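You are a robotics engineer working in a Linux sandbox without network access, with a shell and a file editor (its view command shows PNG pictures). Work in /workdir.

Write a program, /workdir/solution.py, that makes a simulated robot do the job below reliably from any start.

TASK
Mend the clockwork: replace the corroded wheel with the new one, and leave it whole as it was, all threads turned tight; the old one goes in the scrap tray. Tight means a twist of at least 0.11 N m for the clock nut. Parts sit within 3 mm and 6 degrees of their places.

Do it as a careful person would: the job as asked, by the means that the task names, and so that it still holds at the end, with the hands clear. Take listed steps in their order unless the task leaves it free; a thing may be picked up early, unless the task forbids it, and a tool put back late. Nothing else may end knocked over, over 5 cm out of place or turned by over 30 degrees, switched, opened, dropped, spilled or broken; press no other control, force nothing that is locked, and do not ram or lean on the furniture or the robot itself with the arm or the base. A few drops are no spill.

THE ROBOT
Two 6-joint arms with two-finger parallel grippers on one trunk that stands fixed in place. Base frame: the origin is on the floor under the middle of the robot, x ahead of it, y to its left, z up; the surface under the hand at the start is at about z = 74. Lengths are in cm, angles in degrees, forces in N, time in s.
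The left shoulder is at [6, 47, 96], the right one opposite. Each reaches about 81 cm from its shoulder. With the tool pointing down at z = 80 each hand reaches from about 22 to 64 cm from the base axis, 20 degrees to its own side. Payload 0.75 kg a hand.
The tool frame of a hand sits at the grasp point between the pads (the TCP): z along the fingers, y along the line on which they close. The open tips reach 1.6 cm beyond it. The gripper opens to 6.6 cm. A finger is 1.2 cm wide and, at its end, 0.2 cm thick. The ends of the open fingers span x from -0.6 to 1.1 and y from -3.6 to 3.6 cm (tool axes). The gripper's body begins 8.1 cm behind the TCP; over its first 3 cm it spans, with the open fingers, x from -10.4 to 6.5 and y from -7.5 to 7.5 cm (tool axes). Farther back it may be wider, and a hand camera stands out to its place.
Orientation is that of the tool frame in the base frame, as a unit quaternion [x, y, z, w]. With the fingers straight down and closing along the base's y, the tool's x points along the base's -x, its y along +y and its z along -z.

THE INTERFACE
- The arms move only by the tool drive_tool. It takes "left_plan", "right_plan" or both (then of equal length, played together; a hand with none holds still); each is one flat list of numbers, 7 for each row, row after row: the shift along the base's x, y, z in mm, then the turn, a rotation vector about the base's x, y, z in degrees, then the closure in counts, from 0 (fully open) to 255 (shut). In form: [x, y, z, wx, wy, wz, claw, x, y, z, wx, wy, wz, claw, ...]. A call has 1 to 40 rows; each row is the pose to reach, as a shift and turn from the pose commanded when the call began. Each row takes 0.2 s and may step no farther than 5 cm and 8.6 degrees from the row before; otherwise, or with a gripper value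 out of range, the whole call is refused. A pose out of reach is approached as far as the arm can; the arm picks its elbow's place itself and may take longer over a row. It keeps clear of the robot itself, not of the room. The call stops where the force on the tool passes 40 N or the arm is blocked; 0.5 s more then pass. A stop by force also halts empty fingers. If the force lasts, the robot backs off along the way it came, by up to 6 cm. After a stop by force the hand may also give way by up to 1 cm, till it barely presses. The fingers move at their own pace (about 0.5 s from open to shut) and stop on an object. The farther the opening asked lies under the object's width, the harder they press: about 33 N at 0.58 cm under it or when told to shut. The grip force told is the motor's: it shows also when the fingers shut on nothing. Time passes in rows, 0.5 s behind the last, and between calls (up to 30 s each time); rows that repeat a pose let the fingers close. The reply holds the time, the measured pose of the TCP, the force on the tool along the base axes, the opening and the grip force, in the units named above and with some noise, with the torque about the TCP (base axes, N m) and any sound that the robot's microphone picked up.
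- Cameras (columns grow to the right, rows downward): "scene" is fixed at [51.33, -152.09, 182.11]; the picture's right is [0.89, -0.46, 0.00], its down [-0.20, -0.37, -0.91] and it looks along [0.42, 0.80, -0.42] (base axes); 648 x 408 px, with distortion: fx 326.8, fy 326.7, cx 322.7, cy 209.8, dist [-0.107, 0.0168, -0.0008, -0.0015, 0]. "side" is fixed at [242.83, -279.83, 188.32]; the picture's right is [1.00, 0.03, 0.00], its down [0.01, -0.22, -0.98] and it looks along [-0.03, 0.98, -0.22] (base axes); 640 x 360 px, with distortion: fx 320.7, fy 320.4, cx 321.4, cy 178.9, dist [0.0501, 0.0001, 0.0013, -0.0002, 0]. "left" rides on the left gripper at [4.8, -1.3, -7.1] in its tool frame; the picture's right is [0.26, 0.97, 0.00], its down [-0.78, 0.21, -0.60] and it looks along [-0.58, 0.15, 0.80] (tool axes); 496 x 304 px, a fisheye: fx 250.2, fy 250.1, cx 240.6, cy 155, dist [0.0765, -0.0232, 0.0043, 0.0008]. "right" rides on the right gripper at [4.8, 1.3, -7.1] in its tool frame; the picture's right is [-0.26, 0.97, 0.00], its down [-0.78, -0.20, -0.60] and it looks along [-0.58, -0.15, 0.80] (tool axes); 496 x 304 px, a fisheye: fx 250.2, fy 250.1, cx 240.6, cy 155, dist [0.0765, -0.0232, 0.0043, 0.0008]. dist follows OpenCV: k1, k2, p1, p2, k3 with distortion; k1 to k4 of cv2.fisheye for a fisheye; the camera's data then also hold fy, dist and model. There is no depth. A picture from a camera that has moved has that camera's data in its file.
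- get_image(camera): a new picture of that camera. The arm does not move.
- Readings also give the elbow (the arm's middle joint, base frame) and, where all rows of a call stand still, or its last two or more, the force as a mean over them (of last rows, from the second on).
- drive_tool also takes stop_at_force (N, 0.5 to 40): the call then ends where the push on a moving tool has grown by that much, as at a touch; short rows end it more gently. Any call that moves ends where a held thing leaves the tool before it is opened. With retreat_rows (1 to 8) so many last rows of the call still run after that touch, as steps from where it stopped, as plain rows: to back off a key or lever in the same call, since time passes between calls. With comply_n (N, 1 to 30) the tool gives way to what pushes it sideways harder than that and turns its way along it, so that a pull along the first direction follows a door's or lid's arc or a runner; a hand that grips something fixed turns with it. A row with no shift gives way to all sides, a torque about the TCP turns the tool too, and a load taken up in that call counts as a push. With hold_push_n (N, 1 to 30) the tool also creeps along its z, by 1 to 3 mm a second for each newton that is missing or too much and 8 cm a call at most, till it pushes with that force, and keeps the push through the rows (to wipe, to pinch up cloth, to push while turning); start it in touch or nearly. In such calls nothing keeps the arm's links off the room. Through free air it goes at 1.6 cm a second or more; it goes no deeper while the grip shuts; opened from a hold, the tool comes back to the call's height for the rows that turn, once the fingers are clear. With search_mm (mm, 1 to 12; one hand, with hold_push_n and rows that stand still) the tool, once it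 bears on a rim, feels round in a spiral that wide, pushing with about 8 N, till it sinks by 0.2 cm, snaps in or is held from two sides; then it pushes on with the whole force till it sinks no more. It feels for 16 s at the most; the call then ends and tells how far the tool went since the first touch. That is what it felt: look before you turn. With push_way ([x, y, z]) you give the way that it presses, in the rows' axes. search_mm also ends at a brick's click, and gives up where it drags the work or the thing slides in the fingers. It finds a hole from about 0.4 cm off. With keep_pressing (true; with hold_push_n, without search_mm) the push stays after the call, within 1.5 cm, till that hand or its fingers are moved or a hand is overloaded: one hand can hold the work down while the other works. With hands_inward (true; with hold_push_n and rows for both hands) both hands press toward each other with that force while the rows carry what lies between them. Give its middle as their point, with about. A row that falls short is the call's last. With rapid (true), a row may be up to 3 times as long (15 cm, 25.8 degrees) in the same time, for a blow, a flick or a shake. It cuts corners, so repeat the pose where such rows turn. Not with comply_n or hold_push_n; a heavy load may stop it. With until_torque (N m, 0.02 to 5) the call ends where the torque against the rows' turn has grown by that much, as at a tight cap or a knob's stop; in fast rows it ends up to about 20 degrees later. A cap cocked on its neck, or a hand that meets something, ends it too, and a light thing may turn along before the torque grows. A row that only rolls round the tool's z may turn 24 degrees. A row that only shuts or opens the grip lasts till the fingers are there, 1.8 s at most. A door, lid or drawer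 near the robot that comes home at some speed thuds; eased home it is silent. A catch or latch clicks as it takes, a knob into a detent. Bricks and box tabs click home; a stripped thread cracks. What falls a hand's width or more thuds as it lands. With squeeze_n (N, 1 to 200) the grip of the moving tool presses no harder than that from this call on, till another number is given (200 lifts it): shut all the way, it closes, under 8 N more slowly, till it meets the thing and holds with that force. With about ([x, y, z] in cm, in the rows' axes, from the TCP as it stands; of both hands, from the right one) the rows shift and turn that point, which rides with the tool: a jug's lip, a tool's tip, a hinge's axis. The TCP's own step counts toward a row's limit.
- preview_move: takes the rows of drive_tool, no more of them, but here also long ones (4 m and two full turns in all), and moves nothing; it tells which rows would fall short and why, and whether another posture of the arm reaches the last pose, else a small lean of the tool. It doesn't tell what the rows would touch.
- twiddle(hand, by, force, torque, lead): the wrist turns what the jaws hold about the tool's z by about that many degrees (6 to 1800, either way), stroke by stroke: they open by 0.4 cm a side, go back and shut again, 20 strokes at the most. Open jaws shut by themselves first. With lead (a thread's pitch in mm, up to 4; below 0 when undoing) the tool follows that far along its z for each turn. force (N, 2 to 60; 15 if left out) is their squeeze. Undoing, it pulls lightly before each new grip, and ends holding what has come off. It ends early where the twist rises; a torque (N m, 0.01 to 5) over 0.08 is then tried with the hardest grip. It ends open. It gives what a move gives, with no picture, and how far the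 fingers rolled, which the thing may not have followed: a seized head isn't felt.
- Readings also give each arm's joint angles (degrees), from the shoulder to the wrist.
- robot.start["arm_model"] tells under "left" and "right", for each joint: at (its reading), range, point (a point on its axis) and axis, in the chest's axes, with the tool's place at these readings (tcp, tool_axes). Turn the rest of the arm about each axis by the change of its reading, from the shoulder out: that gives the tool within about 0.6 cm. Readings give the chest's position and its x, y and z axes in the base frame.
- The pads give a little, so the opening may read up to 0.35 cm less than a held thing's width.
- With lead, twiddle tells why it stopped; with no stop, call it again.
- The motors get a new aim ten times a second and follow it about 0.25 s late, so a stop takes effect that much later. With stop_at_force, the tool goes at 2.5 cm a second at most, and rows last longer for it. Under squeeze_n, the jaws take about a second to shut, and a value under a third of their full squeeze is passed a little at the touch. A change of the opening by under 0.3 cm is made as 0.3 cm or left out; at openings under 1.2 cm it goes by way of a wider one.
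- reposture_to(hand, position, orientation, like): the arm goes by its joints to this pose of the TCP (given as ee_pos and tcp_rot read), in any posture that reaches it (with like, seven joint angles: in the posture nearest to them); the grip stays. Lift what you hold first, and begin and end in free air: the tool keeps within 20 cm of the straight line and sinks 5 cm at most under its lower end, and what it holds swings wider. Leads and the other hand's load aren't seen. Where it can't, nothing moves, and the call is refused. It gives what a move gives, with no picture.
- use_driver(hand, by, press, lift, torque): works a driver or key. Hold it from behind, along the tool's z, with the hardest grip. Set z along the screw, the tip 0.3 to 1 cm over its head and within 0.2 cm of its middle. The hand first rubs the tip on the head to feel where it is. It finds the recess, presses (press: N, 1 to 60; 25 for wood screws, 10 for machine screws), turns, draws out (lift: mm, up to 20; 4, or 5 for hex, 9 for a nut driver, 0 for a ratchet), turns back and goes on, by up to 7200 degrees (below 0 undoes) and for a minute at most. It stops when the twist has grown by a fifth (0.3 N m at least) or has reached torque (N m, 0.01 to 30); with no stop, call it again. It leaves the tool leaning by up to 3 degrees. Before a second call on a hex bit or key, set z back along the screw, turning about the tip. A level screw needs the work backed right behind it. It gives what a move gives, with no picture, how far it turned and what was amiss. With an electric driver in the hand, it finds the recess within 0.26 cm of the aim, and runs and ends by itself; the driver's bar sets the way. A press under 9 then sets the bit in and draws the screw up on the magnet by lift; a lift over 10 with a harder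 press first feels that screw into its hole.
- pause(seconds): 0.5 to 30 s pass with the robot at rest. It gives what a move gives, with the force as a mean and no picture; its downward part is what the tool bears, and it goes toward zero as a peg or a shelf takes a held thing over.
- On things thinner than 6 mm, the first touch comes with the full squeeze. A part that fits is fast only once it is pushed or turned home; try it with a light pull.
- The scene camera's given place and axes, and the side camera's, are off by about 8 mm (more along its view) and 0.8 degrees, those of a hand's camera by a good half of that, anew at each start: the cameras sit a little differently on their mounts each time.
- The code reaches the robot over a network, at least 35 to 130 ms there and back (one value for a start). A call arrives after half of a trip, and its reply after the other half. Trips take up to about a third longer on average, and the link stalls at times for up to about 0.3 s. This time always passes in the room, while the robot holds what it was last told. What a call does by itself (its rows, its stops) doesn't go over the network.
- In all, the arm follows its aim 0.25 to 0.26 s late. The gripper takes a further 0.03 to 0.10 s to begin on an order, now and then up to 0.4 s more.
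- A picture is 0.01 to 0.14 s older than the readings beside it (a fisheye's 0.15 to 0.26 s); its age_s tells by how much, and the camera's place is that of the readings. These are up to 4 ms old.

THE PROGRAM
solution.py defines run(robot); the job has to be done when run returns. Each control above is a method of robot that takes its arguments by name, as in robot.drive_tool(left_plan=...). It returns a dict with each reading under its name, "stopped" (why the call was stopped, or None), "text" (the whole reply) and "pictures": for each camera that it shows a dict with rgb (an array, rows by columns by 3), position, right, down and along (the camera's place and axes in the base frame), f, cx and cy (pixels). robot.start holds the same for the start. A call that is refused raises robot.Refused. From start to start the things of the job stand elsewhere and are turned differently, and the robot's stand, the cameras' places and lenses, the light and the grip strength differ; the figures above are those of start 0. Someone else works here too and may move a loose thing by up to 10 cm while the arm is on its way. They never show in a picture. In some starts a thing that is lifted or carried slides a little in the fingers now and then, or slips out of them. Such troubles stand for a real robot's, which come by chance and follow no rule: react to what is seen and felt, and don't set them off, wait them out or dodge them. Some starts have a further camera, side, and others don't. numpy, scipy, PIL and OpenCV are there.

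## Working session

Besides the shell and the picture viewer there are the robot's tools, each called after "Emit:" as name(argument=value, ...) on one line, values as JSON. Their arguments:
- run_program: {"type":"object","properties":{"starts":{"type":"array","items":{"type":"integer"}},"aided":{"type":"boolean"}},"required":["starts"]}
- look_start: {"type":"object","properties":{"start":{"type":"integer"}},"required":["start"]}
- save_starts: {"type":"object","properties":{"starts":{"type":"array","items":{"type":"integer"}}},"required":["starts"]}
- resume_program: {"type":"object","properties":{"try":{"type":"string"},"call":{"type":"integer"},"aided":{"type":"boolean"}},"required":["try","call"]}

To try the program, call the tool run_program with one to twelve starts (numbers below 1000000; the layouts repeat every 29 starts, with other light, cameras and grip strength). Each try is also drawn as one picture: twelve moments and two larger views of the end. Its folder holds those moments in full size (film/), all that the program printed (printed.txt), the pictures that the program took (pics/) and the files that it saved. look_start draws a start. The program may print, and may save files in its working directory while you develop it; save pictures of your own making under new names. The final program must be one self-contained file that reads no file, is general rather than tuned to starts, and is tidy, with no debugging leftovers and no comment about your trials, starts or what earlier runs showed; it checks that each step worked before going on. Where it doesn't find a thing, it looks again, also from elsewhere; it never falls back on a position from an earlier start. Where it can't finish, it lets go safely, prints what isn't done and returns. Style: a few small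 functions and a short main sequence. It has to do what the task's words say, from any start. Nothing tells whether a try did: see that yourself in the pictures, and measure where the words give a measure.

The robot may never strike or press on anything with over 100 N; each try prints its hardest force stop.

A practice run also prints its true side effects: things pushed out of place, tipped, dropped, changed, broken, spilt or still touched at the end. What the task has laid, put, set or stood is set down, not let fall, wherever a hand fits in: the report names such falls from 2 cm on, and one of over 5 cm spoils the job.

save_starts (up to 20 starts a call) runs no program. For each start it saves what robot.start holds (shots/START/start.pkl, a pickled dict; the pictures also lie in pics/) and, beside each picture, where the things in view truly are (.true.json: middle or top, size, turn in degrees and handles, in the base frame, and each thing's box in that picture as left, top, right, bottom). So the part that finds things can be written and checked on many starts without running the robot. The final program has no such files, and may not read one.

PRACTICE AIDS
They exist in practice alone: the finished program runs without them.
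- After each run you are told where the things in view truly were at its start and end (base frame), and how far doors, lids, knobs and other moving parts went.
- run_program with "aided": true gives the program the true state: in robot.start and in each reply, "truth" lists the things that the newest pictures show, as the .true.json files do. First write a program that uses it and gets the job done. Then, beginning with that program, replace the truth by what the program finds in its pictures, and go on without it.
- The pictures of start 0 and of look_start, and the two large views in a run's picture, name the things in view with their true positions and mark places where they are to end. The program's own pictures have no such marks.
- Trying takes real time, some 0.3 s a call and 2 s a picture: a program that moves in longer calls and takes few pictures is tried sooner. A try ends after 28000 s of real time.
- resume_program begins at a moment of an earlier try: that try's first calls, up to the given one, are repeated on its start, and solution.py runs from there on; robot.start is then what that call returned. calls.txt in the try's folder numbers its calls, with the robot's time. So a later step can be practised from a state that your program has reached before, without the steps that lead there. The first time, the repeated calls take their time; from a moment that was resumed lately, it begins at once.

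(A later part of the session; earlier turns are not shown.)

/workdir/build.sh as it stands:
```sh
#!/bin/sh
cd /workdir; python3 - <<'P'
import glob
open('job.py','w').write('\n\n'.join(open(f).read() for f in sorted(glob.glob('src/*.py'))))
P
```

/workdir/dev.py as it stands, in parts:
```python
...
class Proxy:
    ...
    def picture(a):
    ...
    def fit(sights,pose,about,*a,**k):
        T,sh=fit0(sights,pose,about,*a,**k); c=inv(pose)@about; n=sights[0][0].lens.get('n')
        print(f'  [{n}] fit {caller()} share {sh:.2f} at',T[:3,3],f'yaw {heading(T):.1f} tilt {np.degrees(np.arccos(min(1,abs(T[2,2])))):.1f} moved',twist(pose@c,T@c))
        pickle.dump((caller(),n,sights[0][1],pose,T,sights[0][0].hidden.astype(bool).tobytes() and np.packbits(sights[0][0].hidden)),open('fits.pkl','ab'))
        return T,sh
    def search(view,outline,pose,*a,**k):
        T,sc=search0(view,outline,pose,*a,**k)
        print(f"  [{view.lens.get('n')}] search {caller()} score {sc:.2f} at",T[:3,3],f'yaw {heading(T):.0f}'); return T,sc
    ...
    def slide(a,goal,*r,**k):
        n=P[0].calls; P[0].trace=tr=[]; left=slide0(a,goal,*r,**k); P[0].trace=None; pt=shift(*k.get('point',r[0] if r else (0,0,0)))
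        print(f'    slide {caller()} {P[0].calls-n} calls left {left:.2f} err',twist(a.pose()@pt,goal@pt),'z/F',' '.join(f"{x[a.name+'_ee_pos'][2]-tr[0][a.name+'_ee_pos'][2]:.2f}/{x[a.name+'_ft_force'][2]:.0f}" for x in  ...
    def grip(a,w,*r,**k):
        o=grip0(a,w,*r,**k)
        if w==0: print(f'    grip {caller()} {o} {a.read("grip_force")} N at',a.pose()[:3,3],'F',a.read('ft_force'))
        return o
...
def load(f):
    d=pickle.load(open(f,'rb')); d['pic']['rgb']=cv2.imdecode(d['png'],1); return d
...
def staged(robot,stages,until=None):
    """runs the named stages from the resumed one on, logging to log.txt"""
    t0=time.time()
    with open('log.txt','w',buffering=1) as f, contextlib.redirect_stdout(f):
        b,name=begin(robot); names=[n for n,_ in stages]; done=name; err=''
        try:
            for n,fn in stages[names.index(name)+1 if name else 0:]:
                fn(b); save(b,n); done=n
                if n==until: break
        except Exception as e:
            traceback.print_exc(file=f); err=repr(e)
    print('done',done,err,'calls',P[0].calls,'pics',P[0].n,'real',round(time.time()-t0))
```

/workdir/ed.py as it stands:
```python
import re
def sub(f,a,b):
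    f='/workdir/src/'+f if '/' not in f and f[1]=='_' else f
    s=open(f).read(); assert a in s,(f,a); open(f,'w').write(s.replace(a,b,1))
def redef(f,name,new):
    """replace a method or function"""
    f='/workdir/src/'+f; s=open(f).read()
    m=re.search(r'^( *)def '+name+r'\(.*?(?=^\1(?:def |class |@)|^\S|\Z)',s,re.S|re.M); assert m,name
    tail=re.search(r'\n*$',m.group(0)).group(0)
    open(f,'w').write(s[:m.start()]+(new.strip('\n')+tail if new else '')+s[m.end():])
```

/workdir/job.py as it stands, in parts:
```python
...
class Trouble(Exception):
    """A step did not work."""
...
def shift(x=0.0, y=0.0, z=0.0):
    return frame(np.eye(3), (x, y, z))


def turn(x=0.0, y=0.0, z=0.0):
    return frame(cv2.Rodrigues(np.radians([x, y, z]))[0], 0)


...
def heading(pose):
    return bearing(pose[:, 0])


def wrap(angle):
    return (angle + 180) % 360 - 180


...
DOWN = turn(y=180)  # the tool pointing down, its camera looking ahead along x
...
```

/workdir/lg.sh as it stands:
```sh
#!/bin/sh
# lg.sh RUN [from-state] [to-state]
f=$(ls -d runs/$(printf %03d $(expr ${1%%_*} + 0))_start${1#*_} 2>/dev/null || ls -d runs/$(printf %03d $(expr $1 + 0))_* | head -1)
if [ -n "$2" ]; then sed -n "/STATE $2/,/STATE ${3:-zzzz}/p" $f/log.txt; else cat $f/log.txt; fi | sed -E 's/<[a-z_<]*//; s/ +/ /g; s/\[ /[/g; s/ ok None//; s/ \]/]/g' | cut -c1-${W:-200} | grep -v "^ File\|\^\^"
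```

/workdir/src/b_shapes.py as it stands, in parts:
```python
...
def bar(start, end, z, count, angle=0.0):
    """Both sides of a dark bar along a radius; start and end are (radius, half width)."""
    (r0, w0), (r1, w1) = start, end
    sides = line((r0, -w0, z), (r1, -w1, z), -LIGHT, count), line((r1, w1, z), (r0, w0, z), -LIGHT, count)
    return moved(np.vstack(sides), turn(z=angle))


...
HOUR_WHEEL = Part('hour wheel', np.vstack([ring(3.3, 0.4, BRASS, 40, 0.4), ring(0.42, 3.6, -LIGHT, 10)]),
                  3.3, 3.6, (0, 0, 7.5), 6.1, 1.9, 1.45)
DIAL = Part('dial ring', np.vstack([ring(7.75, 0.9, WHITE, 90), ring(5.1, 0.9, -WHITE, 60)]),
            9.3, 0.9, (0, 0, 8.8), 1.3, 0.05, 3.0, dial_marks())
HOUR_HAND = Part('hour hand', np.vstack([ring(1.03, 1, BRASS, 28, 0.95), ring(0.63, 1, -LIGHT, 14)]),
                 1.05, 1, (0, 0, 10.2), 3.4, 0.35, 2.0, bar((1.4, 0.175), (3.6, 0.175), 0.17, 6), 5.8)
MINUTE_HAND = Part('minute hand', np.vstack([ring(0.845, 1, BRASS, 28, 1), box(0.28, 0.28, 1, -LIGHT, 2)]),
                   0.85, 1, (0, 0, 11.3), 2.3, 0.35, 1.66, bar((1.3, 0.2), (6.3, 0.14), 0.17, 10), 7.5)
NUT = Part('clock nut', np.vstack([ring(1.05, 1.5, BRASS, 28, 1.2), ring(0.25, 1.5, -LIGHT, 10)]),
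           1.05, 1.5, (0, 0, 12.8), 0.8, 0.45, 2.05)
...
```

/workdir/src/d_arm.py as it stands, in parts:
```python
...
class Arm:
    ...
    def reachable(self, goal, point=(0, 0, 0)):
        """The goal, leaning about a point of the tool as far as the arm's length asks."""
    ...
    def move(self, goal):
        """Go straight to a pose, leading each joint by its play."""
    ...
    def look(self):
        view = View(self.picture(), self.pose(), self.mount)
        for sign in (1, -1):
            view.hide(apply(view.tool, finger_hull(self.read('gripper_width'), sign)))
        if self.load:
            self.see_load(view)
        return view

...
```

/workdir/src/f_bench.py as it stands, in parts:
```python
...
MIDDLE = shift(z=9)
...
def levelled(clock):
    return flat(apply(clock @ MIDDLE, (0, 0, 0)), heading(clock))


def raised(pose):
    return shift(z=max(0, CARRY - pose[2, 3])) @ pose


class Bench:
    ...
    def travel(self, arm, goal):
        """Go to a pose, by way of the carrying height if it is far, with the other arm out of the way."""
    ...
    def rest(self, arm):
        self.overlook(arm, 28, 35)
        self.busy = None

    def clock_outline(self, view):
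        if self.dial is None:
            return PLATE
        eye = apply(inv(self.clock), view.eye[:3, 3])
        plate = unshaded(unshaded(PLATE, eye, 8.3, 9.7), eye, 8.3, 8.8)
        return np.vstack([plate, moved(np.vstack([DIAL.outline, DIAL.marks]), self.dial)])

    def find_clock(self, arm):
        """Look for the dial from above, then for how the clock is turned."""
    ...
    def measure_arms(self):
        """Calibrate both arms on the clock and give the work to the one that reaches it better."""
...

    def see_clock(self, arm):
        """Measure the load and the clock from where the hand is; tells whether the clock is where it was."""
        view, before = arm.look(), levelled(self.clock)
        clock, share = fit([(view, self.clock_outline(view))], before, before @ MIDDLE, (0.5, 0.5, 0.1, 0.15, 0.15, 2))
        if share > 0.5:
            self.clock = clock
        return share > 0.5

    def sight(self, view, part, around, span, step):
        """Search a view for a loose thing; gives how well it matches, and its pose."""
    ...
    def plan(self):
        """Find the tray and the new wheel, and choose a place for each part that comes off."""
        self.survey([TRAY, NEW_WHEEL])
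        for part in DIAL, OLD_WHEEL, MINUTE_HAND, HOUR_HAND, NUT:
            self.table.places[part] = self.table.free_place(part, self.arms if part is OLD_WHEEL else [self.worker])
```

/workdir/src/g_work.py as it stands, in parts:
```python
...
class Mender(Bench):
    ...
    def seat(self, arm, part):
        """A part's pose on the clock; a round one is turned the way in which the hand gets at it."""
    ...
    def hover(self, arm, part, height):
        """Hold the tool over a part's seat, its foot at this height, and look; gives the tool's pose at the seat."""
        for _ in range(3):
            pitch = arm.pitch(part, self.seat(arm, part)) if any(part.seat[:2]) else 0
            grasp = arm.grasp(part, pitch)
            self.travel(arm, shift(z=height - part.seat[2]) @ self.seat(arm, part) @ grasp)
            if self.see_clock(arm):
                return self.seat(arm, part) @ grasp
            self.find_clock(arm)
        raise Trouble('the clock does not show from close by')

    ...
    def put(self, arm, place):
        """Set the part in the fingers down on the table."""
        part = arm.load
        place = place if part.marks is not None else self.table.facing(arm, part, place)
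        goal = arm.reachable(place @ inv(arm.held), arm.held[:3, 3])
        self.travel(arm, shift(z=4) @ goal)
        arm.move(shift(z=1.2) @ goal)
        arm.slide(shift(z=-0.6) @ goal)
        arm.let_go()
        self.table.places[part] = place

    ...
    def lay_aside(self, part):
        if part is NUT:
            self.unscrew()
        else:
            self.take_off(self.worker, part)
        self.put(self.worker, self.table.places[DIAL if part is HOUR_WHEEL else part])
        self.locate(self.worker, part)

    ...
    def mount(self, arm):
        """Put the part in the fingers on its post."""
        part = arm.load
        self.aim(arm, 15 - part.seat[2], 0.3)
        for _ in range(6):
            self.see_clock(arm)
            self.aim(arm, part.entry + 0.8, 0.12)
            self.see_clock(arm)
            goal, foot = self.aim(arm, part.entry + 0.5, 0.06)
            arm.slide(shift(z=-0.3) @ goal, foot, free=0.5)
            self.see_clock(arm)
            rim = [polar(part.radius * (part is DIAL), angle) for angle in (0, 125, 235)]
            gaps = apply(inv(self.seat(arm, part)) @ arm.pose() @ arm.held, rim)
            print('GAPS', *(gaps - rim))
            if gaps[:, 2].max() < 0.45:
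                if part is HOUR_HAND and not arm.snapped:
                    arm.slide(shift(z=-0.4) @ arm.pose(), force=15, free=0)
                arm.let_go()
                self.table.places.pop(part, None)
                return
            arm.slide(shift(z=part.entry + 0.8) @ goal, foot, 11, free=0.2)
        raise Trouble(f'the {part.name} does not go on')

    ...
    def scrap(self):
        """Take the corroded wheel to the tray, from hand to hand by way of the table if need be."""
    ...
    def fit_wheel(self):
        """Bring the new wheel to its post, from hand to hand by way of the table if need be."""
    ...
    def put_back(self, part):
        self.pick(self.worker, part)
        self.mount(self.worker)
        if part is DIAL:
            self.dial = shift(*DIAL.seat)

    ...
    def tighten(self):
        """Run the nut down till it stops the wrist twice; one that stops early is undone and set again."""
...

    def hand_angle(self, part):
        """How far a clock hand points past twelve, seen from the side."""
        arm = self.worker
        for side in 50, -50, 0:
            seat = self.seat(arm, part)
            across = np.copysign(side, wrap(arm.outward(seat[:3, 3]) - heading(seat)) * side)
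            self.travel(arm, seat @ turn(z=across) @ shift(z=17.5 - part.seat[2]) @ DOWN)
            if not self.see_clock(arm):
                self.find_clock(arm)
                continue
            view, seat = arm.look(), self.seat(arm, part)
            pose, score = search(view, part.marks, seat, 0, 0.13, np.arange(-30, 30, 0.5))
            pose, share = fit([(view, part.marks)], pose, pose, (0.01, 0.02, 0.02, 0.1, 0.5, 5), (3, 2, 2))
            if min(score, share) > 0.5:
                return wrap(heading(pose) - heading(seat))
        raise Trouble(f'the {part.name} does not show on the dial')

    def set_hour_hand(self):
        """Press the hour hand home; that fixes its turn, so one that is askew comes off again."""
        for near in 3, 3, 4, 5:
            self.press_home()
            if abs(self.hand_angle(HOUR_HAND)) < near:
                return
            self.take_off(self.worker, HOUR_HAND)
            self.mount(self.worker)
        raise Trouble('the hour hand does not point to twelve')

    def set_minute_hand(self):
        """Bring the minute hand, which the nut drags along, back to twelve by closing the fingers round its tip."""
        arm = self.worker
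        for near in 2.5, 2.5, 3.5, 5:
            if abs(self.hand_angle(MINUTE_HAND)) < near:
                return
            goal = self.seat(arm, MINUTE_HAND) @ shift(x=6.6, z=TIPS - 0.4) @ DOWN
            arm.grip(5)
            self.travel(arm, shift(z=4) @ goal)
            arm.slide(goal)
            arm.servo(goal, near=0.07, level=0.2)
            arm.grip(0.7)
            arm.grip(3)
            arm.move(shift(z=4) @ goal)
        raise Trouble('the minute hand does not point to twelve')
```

```bash
cd /workdir && grep EXP runs/043_start3/log.txt; grep -A60 "roll 170" runs/043_start3/log.txt | grep "  roll" | sed 's/.*q6//' | cut -c1-120 | head -30
```

```text
EXP + q6 9.9 T [-0.07, 0.22, 0.03] nut 50.0 [86.3, 87.8] hand -115.0
EXP + q6 15.0 T [0.1, 0.04, 0.06] nut 45.0 [86.3, 87.8] hand -115.0
EXP + q6 20.0 T [0.1, 0.09, 0.04] nut 40.0 [86.3, 87.8] hand -115.0
EXP + q6 25.1 T [0.17, 0.1, 0.07] nut 35.0 [86.3, 87.8] hand -115.0
EXP + q6 29.8 T [0.09, 0.08, 0.06] nut 31.0 [86.3, 87.8] hand -115.0
EXP + q6 35.1 T [0.16, 0.12, 0.03] nut 26.0 [86.3, 87.8] hand -115.0
EXP + q6 40.0 T [0.17, 0.0, 0.09] nut 21.0 [86.3, 87.8] hand -116.0
EXP + q6 45.2 T [0.07, 0.03, 0.11] nut 16.0 [86.3, 87.8] hand -116.0
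EXP + q6 49.9 T [0.12, -0.03, 0.07] nut 11.0 [86.3, 87.8] hand -116.0
EXP + q6 55.0 T [0.1, 0.03, 0.08] nut 6.0 [86.3, 87.8] hand -117.0
EXP + q6 60.1 T [0.01, 0.07, 0.08] nut 1.0 [86.3, 87.8] hand -117.0
EXP + q6 65.0 T [0.02, 0.02, 0.09] nut -4.0 [86.3, 87.8] hand -117.0
EXP + q6 70.0 T [0.15, 0.0, 0.09] nut -8.0 [86.3, 87.8] hand -118.0
EXP + q6 74.9 T [0.07, 0.0, 0.14] nut -13.0 [86.3, 87.8] hand -118.0
EXP + q6 79.8 T [-0.02, 0.02, 0.15] nut -17.0 [86.3, 87.8] hand -119.0
EXP + q6 84.9 T [-0.02, 0.05, 0.13] nut -21.0 [86.3, 87.8] hand -119.0
EXP + q6 90.0 T [-0.03, 0.04, 0.19] nut -25.0 [86.3, 87.8] hand -119.0
EXP + q6 95.0 T [-0.05, 0.16, 0.17] nut -28.0 [86.3, 87.8] hand -120.0
EXP + q6 99.5 T [-0.04, 0.11, 0.2] nut -31.0 [86.3, 87.8] hand -120.0
EXP + q6 104.5 T [0.02, 0.0, 0.18] nut -33.0 [86.3, 87.8] hand -120.0
EXP + q6 109.7 T [-0.09, 0.09, 0.17] nut -33.0 [86.3, 87.8] hand -120.0
EXP + q6 115.1 T [0.02, -0.06, 0.1] nut -33.0 [86.3, 87.8] hand -120.0
EXP + q6 120.0 T [-0.01, 0.1, 0.11] nut -33.0 [86.3, 87.8] hand -120.0
EXP + q6 124.7 T [-0.04, 0.06, 0.21] nut -33.0 [86.3, 87.8] hand -120.0
EXP - q6 121.6 T [0.11, -0.16, 0.03] nut -33.0 [86.3, 87.8] hand -119.0
EXP - q6 117.5 T [0.12, -0.08, -0.02] nut -32.0 [86.3, 87.8] hand -119.0
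EXP - q6 113.7 T [0.08, -0.01, -0.02] nut -32.0 [86.3, 87.8] hand -118.0
EXP - q6 109.9 T [0.12, -0.09, -0.04] nut -31.0 [86.3, 87.8] hand -118.0
EXP - q6 105.6 T [0.06, -0.06, -0.04] nut -28.0 [86.3, 87.8] hand -117.0
EXP - q6 102.0 T [0.1, -0.06, -0.08] nut -25.0 [86.3, 87.8] hand -116.0
EXP - q6 97.7 T [0.06, 0.01, -0.08] nut -21.0 [86.3, 87.8] hand -115.0
EXP - q6 93.7 T [-0.01, -0.03, -0.08] nut -17.0 [86.3, 87.8] hand -115.0
EXP - q6 89.8 T [-0.03, -0.04, -0.12] nut -13.0 [86.3, 87.8] hand -114.0
EXP - q6 85.8 T [0.01, 0.01, -0.14] nut -9.0 [86.3, 87.8] hand -113.0
EXP - q6 82.0 T [-0.01, 0.0, -0.11] nut -5.0 [86.3, 87.8] hand -113.0
EXP - q6 77.9 T [-0.11, 0.09, -0.16] nut -1.0 [86.3, 87.8] hand -112.0
EXP - q6 74.1 T [0.01, -0.04, -0.18] nut 3.0 [86.3, 87.8] hand -111.0
EXP - q6 70.1 T [0.01, -0.01, -0.19] nut 7.0 [86.3, 87.8] hand -111.0
EXP - q6 65.8 T [-0.04, -0.01, -0.17] nut 11.0 [86.3, 87.8] hand -110.0
EXP - q6 61.6 T [-0.05, -0.07, -0.14] nut 15.0 [86.3, 87.8] hand -109.0
 4.8 at [43.07 -8.77 88.26] F [-1.1, -1.5, 0.8] T [0.04, 0.09, 0.12] 2.04
 9.9 at [43.07 -8.77 88.25] F [2.3, 1.5, 3.6] T [-0.03, 0.17, 0.13] 2.04
 15.0 at [43.06 -8.76 88.25] F [0.9, 0.0, 3.0] T [0.09, 0.04, 0.05] 2.04
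 19.9 at [43.04 -8.74 88.26] F [-2.3, -3.1, -0.4] T [0.07, 0.07, 0.11] 2.04
 25.0 at [43.04 -8.74 88.26] F [-0.5, -1.9, 0.0] T [0.18, 0.08, 0.07] 2.04
 29.8 at [43.03 -8.73 88.26] F [-2.5, -2.8, 0.2] T [0.05, -0.01, 0.12] 2.04
 35.1 at [43.03 -8.73 88.29] F [-1.5, -1.9, 1.1] T [0.17, 0.12, 0.06] 2.04
 39.9 at [43.03 -8.74 88.29] F [-3.6, -3.8, -0.8] T [0.06, 0.01, 0.06] 2.04
 45.1 at [43.03 -8.72 88.29] F [-2.2, -3.6, -0.5] T [0.06, 0.02, 0.13] 2.04
 49.8 at [43.03 -8.71 88.29] F [-2.4, -4.2, -0.4] T [0.04, -0.03, 0.14] 2.04
 55.0 at [43.03 -8.7  88.29] F [-1.0, -1.5, -1.0] T [-0.04, 0.06, 0.14] 2.0
 60.1 at [43.03 -8.69 88.29] F [1.7, 0.3, -0.5] T [-0.04, 0.12, 0.1] 2.0
 64.9 at [43.06 -8.67 88.27] F [2.2, 0.5, -0.6] T [-0.05, 0.05, 0.15] 2.0
 69.9 at [43.07 -8.66 88.27] F [0.2, 0.0, -0.7] T [-0.01, 0.03, 0.15] 2.0
 74.8 at [43.07 -8.65 88.27] F [-0.1, 0.5, 0.7] T [0.02, 0.02, 0.16] 2.0
 79.8 at [43.06 -8.64 88.27] F [1.2, 0.3, -0.7] T [-0.07, 0.09, 0.14] 2.0
 84.8 at [43.06 -8.62 88.27] F [3.1, 1.0, 0.1] T [-0.04, 0.08, 0.17] 2.0
```

```bash
cd /workdir && cat > e1.py <<'E'
from ed import *
sub('b_shapes.py',"0.85, 1, (0, 0, 11.3), 2.3, 0.35, 1.66, bar((1.3, 0.2), (6.3, 0.14), 0.17, 10), 7.5)",
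"""0.85, 1, (0, 0, 11.3), 2.3, 0.35, 1.66,
                   np.vstack([bar((1.3, 0.2), (6.3, 0.14), 0.17, 12), bar((6.7, 0.28), (7.3, 0.07), 0.17, 3)]), 7.5)""")
redef('g_work.py','hand_angle','''
    def hand_angle(self, part, inner=0):
        """How far a clock hand points past twelve, going by its outline beyond a radius."""
        arm, marks = self.worker, part.marks[part.marks[:, 0] > inner]
        arm.grip(6.6)
        for ahead, yaw in (0, 0), (3, -20), (3, 20), (0, 0):
            self.travel(arm, self.clock @ shift(ahead, 0, 17.5) @ turn(z=yaw) @ DOWN)
            view = self.see_clock(arm)
            if not view:
                self.find_clock(arm)
                continue
            pose, score = search(view, marks, self.seat(arm, part), 0, 0.13, np.arange(-30, 30, 0.5))
            pose, share = fit([(view, marks)], pose, pose, (0.01, 0.02, 0.02, 0.1, 0.5, 5), (3, 2, 2))
            if min(score, share) > 0.5:
                return wrap(heading(pose) - heading(self.clock))
        raise Trouble(f'the {part.name} does not show on the dial')
''')
sub('g_work.py',"self.hand_angle(MINUTE_HAND)","self.hand_angle(MINUTE_HAND, 4.6)")
sub('g_work.py',"            arm.grip(5)\n            self.travel(arm, shift(z=4) @ goal)\n            arm.slide(goal)\n","            self.travel(arm, shift(z=4) @ goal)\n            arm.move(shift(z=1) @ goal)\n            arm.slide(goal)\n")
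redef('f_bench.py','see_clock','''
    def see_clock(self, arm):
        """Measure the load and the clock from where the hand is; gives the view, if the clock is where it was."""
        view, before = arm.look(), levelled(self.clock)
        clock, share = fit([(view, self.clock_outline(view))], before, before @ MIDDLE, (0.5, 0.5, 0.1, 0.15, 0.15, 2))
        if share > 0.5:
            self.clock = clock
            return view
''')
sub('g_work.py',"            print('GAPS', *(gaps - rim))\n","            print('GAPS', (gaps - rim)[:3 if part is DIAL else 1].tolist() and (gaps - rim)[:3 if part is DIAL else 1].ravel())\n")
E
python3 e1.py && ./build.sh && cat > full.py <<'E'
import sys; sys.path.insert(0,'/workdir')
from dev import *
nm=lambda p:p.name.replace(' ','_')
S=[('arms',lambda b:b.measure_arms()),('plan',lambda b:b.plan())]
S+=[('off_'+nm(p),lambda b,p=p:b.lay_aside(p)) for p in (NUT,MINUTE_HAND,HOUR_HAND,DIAL,HOUR_WHEEL)]
S+=[('scrap',lambda b:b.scrap()),('wheel',lambda b:b.fit_wheel())]
S+=[('on_'+nm(p),lambda b,p=p:b.put_back(p)) for p in (HOUR_WHEEL,DIAL,HOUR_HAND)]
S+=[('set_hour',lambda b:b.set_hour_hand())]
S+=[('on_'+nm(p),lambda b,p=p:b.put_back(p)) for p in (MINUTE_HAND,NUT)]
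S+=[('tight',lambda b:b.tighten()),('set_minute',lambda b:b.set_minute_hand()),('rest',lambda b:b.rest(b.worker))]
def run(robot): staged(robot,S)
E
cp full.py solution.py
python3 - <<'E'
from ed import *
sub('/workdir/dev.py',"            traceback.print_exc(file=f); err=repr(e)\n","""            traceback.print_exc(file=f); err=repr(e)
            try:
                a=b.busy or b.worker; a.picture(); a.load=None; a.move(a.reachable(raised(a.pose()))); a.picture()
            except Exception: pass
""")
E
```

```text
(no output)
```

Emit:
run_program(starts=[2,14,9,17], aided=true)

```text
start 2: the program ran to its end; ended at 335 s after 267 calls; force stops 0; side effects: none; picture: runs/044_start2/film.png
truly, at the start (base frame, cm): clock movement middle [45.8, 8.0, 80.8], turned -143.0 degrees; hour wheel middle [45.8, 8.0, 83.3], turned -143.0 degrees; new wheel middle [55.8, 36.3, 74.9], turned -13.0 degrees; dial ring middle [46.2, 7.4, 83.2], turned -143.0 degrees; minute hand middle [47.8, 5.4, 85.8], turned -143.0 degrees; hour hand middle [47.2, 6.1, 84.7], turned -143.0 degrees; clock nut middle [45.8, 8.0, 87.1], turned -143.0 degrees; corroded wheel middle [46.4, 12.1, 81.7], turned -143.0 degrees; scrap tray top [52.0, -36.0, 74.4], turned -90.0 degrees; scrap tray middle [52.0, -36.0, 75.2], turned -90.0 degrees
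truly, at the end (base frame, cm): clock movement middle [45.8, 8.0, 80.8], turned -143.0 degrees; hour wheel middle [45.8, 8.0, 83.3], turned -143.0 degrees; new wheel middle [55.8, 36.3, 74.9], turned -13.0 degrees; dial ring middle [46.2, 7.4, 83.2], turned -143.0 degrees; minute hand middle [47.7, 5.3, 85.8], turned -145.0 degrees; hour hand middle [47.2, 6.1, 84.7], turned -143.0 degrees; clock nut middle [45.8, 8.0, 87.1], turned -147.0 degrees; corroded wheel middle [46.4, 12.1, 81.7], turned -143.0 degrees; scrap tray top [52.0, -36.0, 74.4], turned -90.0 degrees; leaflet middle [74.1, 24.5, 87.3], turned 90.0 degrees; scrap tray middle [52.0, -36.0, 75.2], turned -90.0 degrees
done plan Trouble('the nut does not come off') calls 267 pics 30 real 364

start 14: the program ran to its end; ended at 999 s after 919 calls; force stops 0; side effects: none; picture: runs/044_start14/film.png
truly, at the start (base frame, cm): clock movement middle [41.1, -1.9, 80.8], turned -89.0 degrees; hour wheel middle [41.1, -1.9, 83.3], turned -89.0 degrees; new wheel middle [50.9, 19.9, 74.9], turned -102.0 degrees; dial ring middle [41.8, -1.9, 83.2], turned -89.0 degrees; minute hand middle [44.4, -1.8, 85.8], turned -89.0 degrees; hour hand middle [43.4, -1.9, 84.7], turned -89.0 degrees; clock nut middle [41.1, -1.9, 87.1], turned -89.0 degrees; corroded wheel middle [38.0, 1.0, 81.7], turned -89.0 degrees; scrap tray top [43.7, -24.1, 74.4], turned -33.0 degrees; scrap tray middle [43.7, -24.1, 75.2], turned -33.0 degrees
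truly, at the end (base frame, cm): clock movement middle [41.1, -1.9, 80.8], turned -89.0 degrees; hour wheel middle [41.1, -1.9, 83.3], turned -87.0 degrees; new wheel middle [38.0, 1.0, 81.7], turned -84.0 degrees; dial ring middle [41.8, -1.9, 83.2], turned -88.0 degrees; minute hand middle [31.1, -22.3, 74.5], turned -12.0 degrees; hour hand middle [42.9, -0.5, 84.8], turned -51.0 degrees; clock nut middle [44.2, -47.6, 74.7], turned -28.0 degrees; corroded wheel middle [43.8, -23.9, 75.3], turned 165.0 degrees; scrap tray top [43.7, -24.1, 74.4], turned -33.0 degrees; scrap tray middle [43.7, -24.1, 75.2], turned -33.0 degrees; leaflet middle [74.1, 9.5, 87.3], turned 90.0 degrees
done on_dial_ring Lost('the hour hand slipped out of the fingers') calls 919 pics 76 real 1280

start 9: the program ran to its end; ended at 1315 s after 1217 calls; force stops 0; side effects: none; picture: runs/044_start9/film.png
truly, at the start (base frame, cm): clock movement middle [46.7, -8.8, 80.8], turned -146.0 degrees; hour wheel middle [46.7, -8.8, 83.3], turned -146.0 degrees; new wheel middle [42.6, 15.5, 74.9], turned -60.0 degrees; dial ring middle [47.0, -9.4, 83.2], turned -146.0 degrees; minute hand middle [48.5, -11.5, 85.8], turned -146.0 degrees; hour hand middle [48.0, -10.7, 84.7], turned -146.0 degrees; clock nut middle [46.7, -8.8, 87.1], turned -146.0 degrees; corroded wheel middle [47.5, -4.7, 81.7], turned -146.0 degrees; scrap tray top [52.0, -36.0, 74.4], turned -90.0 degrees; scrap tray middle [52.0, -36.0, 75.2], turned -90.0 degrees
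truly, at the end (base frame, cm): clock movement middle [46.6, -8.8, 80.8], turned -146.0 degrees; hour wheel middle [46.7, -8.8, 83.3], turned -164.0 degrees; new wheel middle [47.5, -4.7, 81.7], turned -60.0 degrees; dial ring middle [47.0, -9.4, 83.2], turned -146.0 degrees; minute hand middle [48.5, -11.5, 85.8], turned -145.0 degrees; hour hand middle [48.1, -10.7, 84.7], turned -143.0 degrees; clock nut middle [46.6, -8.8, 87.1], turned -12.0 degrees; corroded wheel middle [52.4, -35.9, 75.3], turned 137.0 degrees; scrap tray top [52.0, -36.0, 74.4], turned -90.0 degrees; scrap tray middle [52.0, -36.0, 75.2], turned -90.0 degrees
done rest  calls 1217 pics 95 real 1737

start 17: the program ran to its end; ended at 326 s after 261 calls; force stops 0; side effects: none; picture: runs/044_start17/film.png
truly, at the start (base frame, cm): clock movement middle [46.5, 9.6, 80.8], turned -116.0 degrees; hour wheel middle [46.5, 9.6, 83.3], turned -116.0 degrees; new wheel middle [35.8, 32.6, 74.9], turned 149.0 degrees; dial ring middle [47.1, 9.3, 83.2], turned -116.0 degrees; minute hand middle [49.5, 8.2, 85.8], turned -116.0 degrees; hour hand middle [48.6, 8.6, 84.7], turned -116.0 degrees; clock nut middle [46.5, 9.6, 87.1], turned -116.0 degrees; corroded wheel middle [45.1, 13.6, 81.7], turned -116.0 degrees; scrap tray top [52.0, -36.0, 74.4], turned -90.0 degrees; scrap tray middle [52.0, -36.0, 75.2], turned -90.0 degrees
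truly, at the end (base frame, cm): clock movement middle [46.5, 9.6, 80.8], turned -116.0 degrees; hour wheel middle [46.5, 9.6, 83.3], turned -116.0 degrees; new wheel middle [35.8, 32.6, 74.9], turned 149.0 degrees; dial ring middle [47.1, 9.4, 83.2], turned -116.0 degrees; minute hand middle [49.6, 8.5, 85.8], turned -111.0 degrees; hour hand middle [48.6, 8.6, 84.7], turned -116.0 degrees; clock nut middle [46.5, 9.6, 87.1], turned -95.0 degrees; corroded wheel middle [45.1, 13.6, 81.7], turned -116.0 degrees; scrap tray top [52.0, -36.0, 74.4], turned -90.0 degrees; leaflet middle [74.1, 24.5, 87.3], turned 90.0 degrees; scrap tray middle [52.0, -36.0, 75.2], turned -90.0 degrees; leaflet middle [73.8, -21.7, 87.3], turned -87.0 degrees
done plan Trouble('the nut does not come off') calls 261 pics 30 real 337
```

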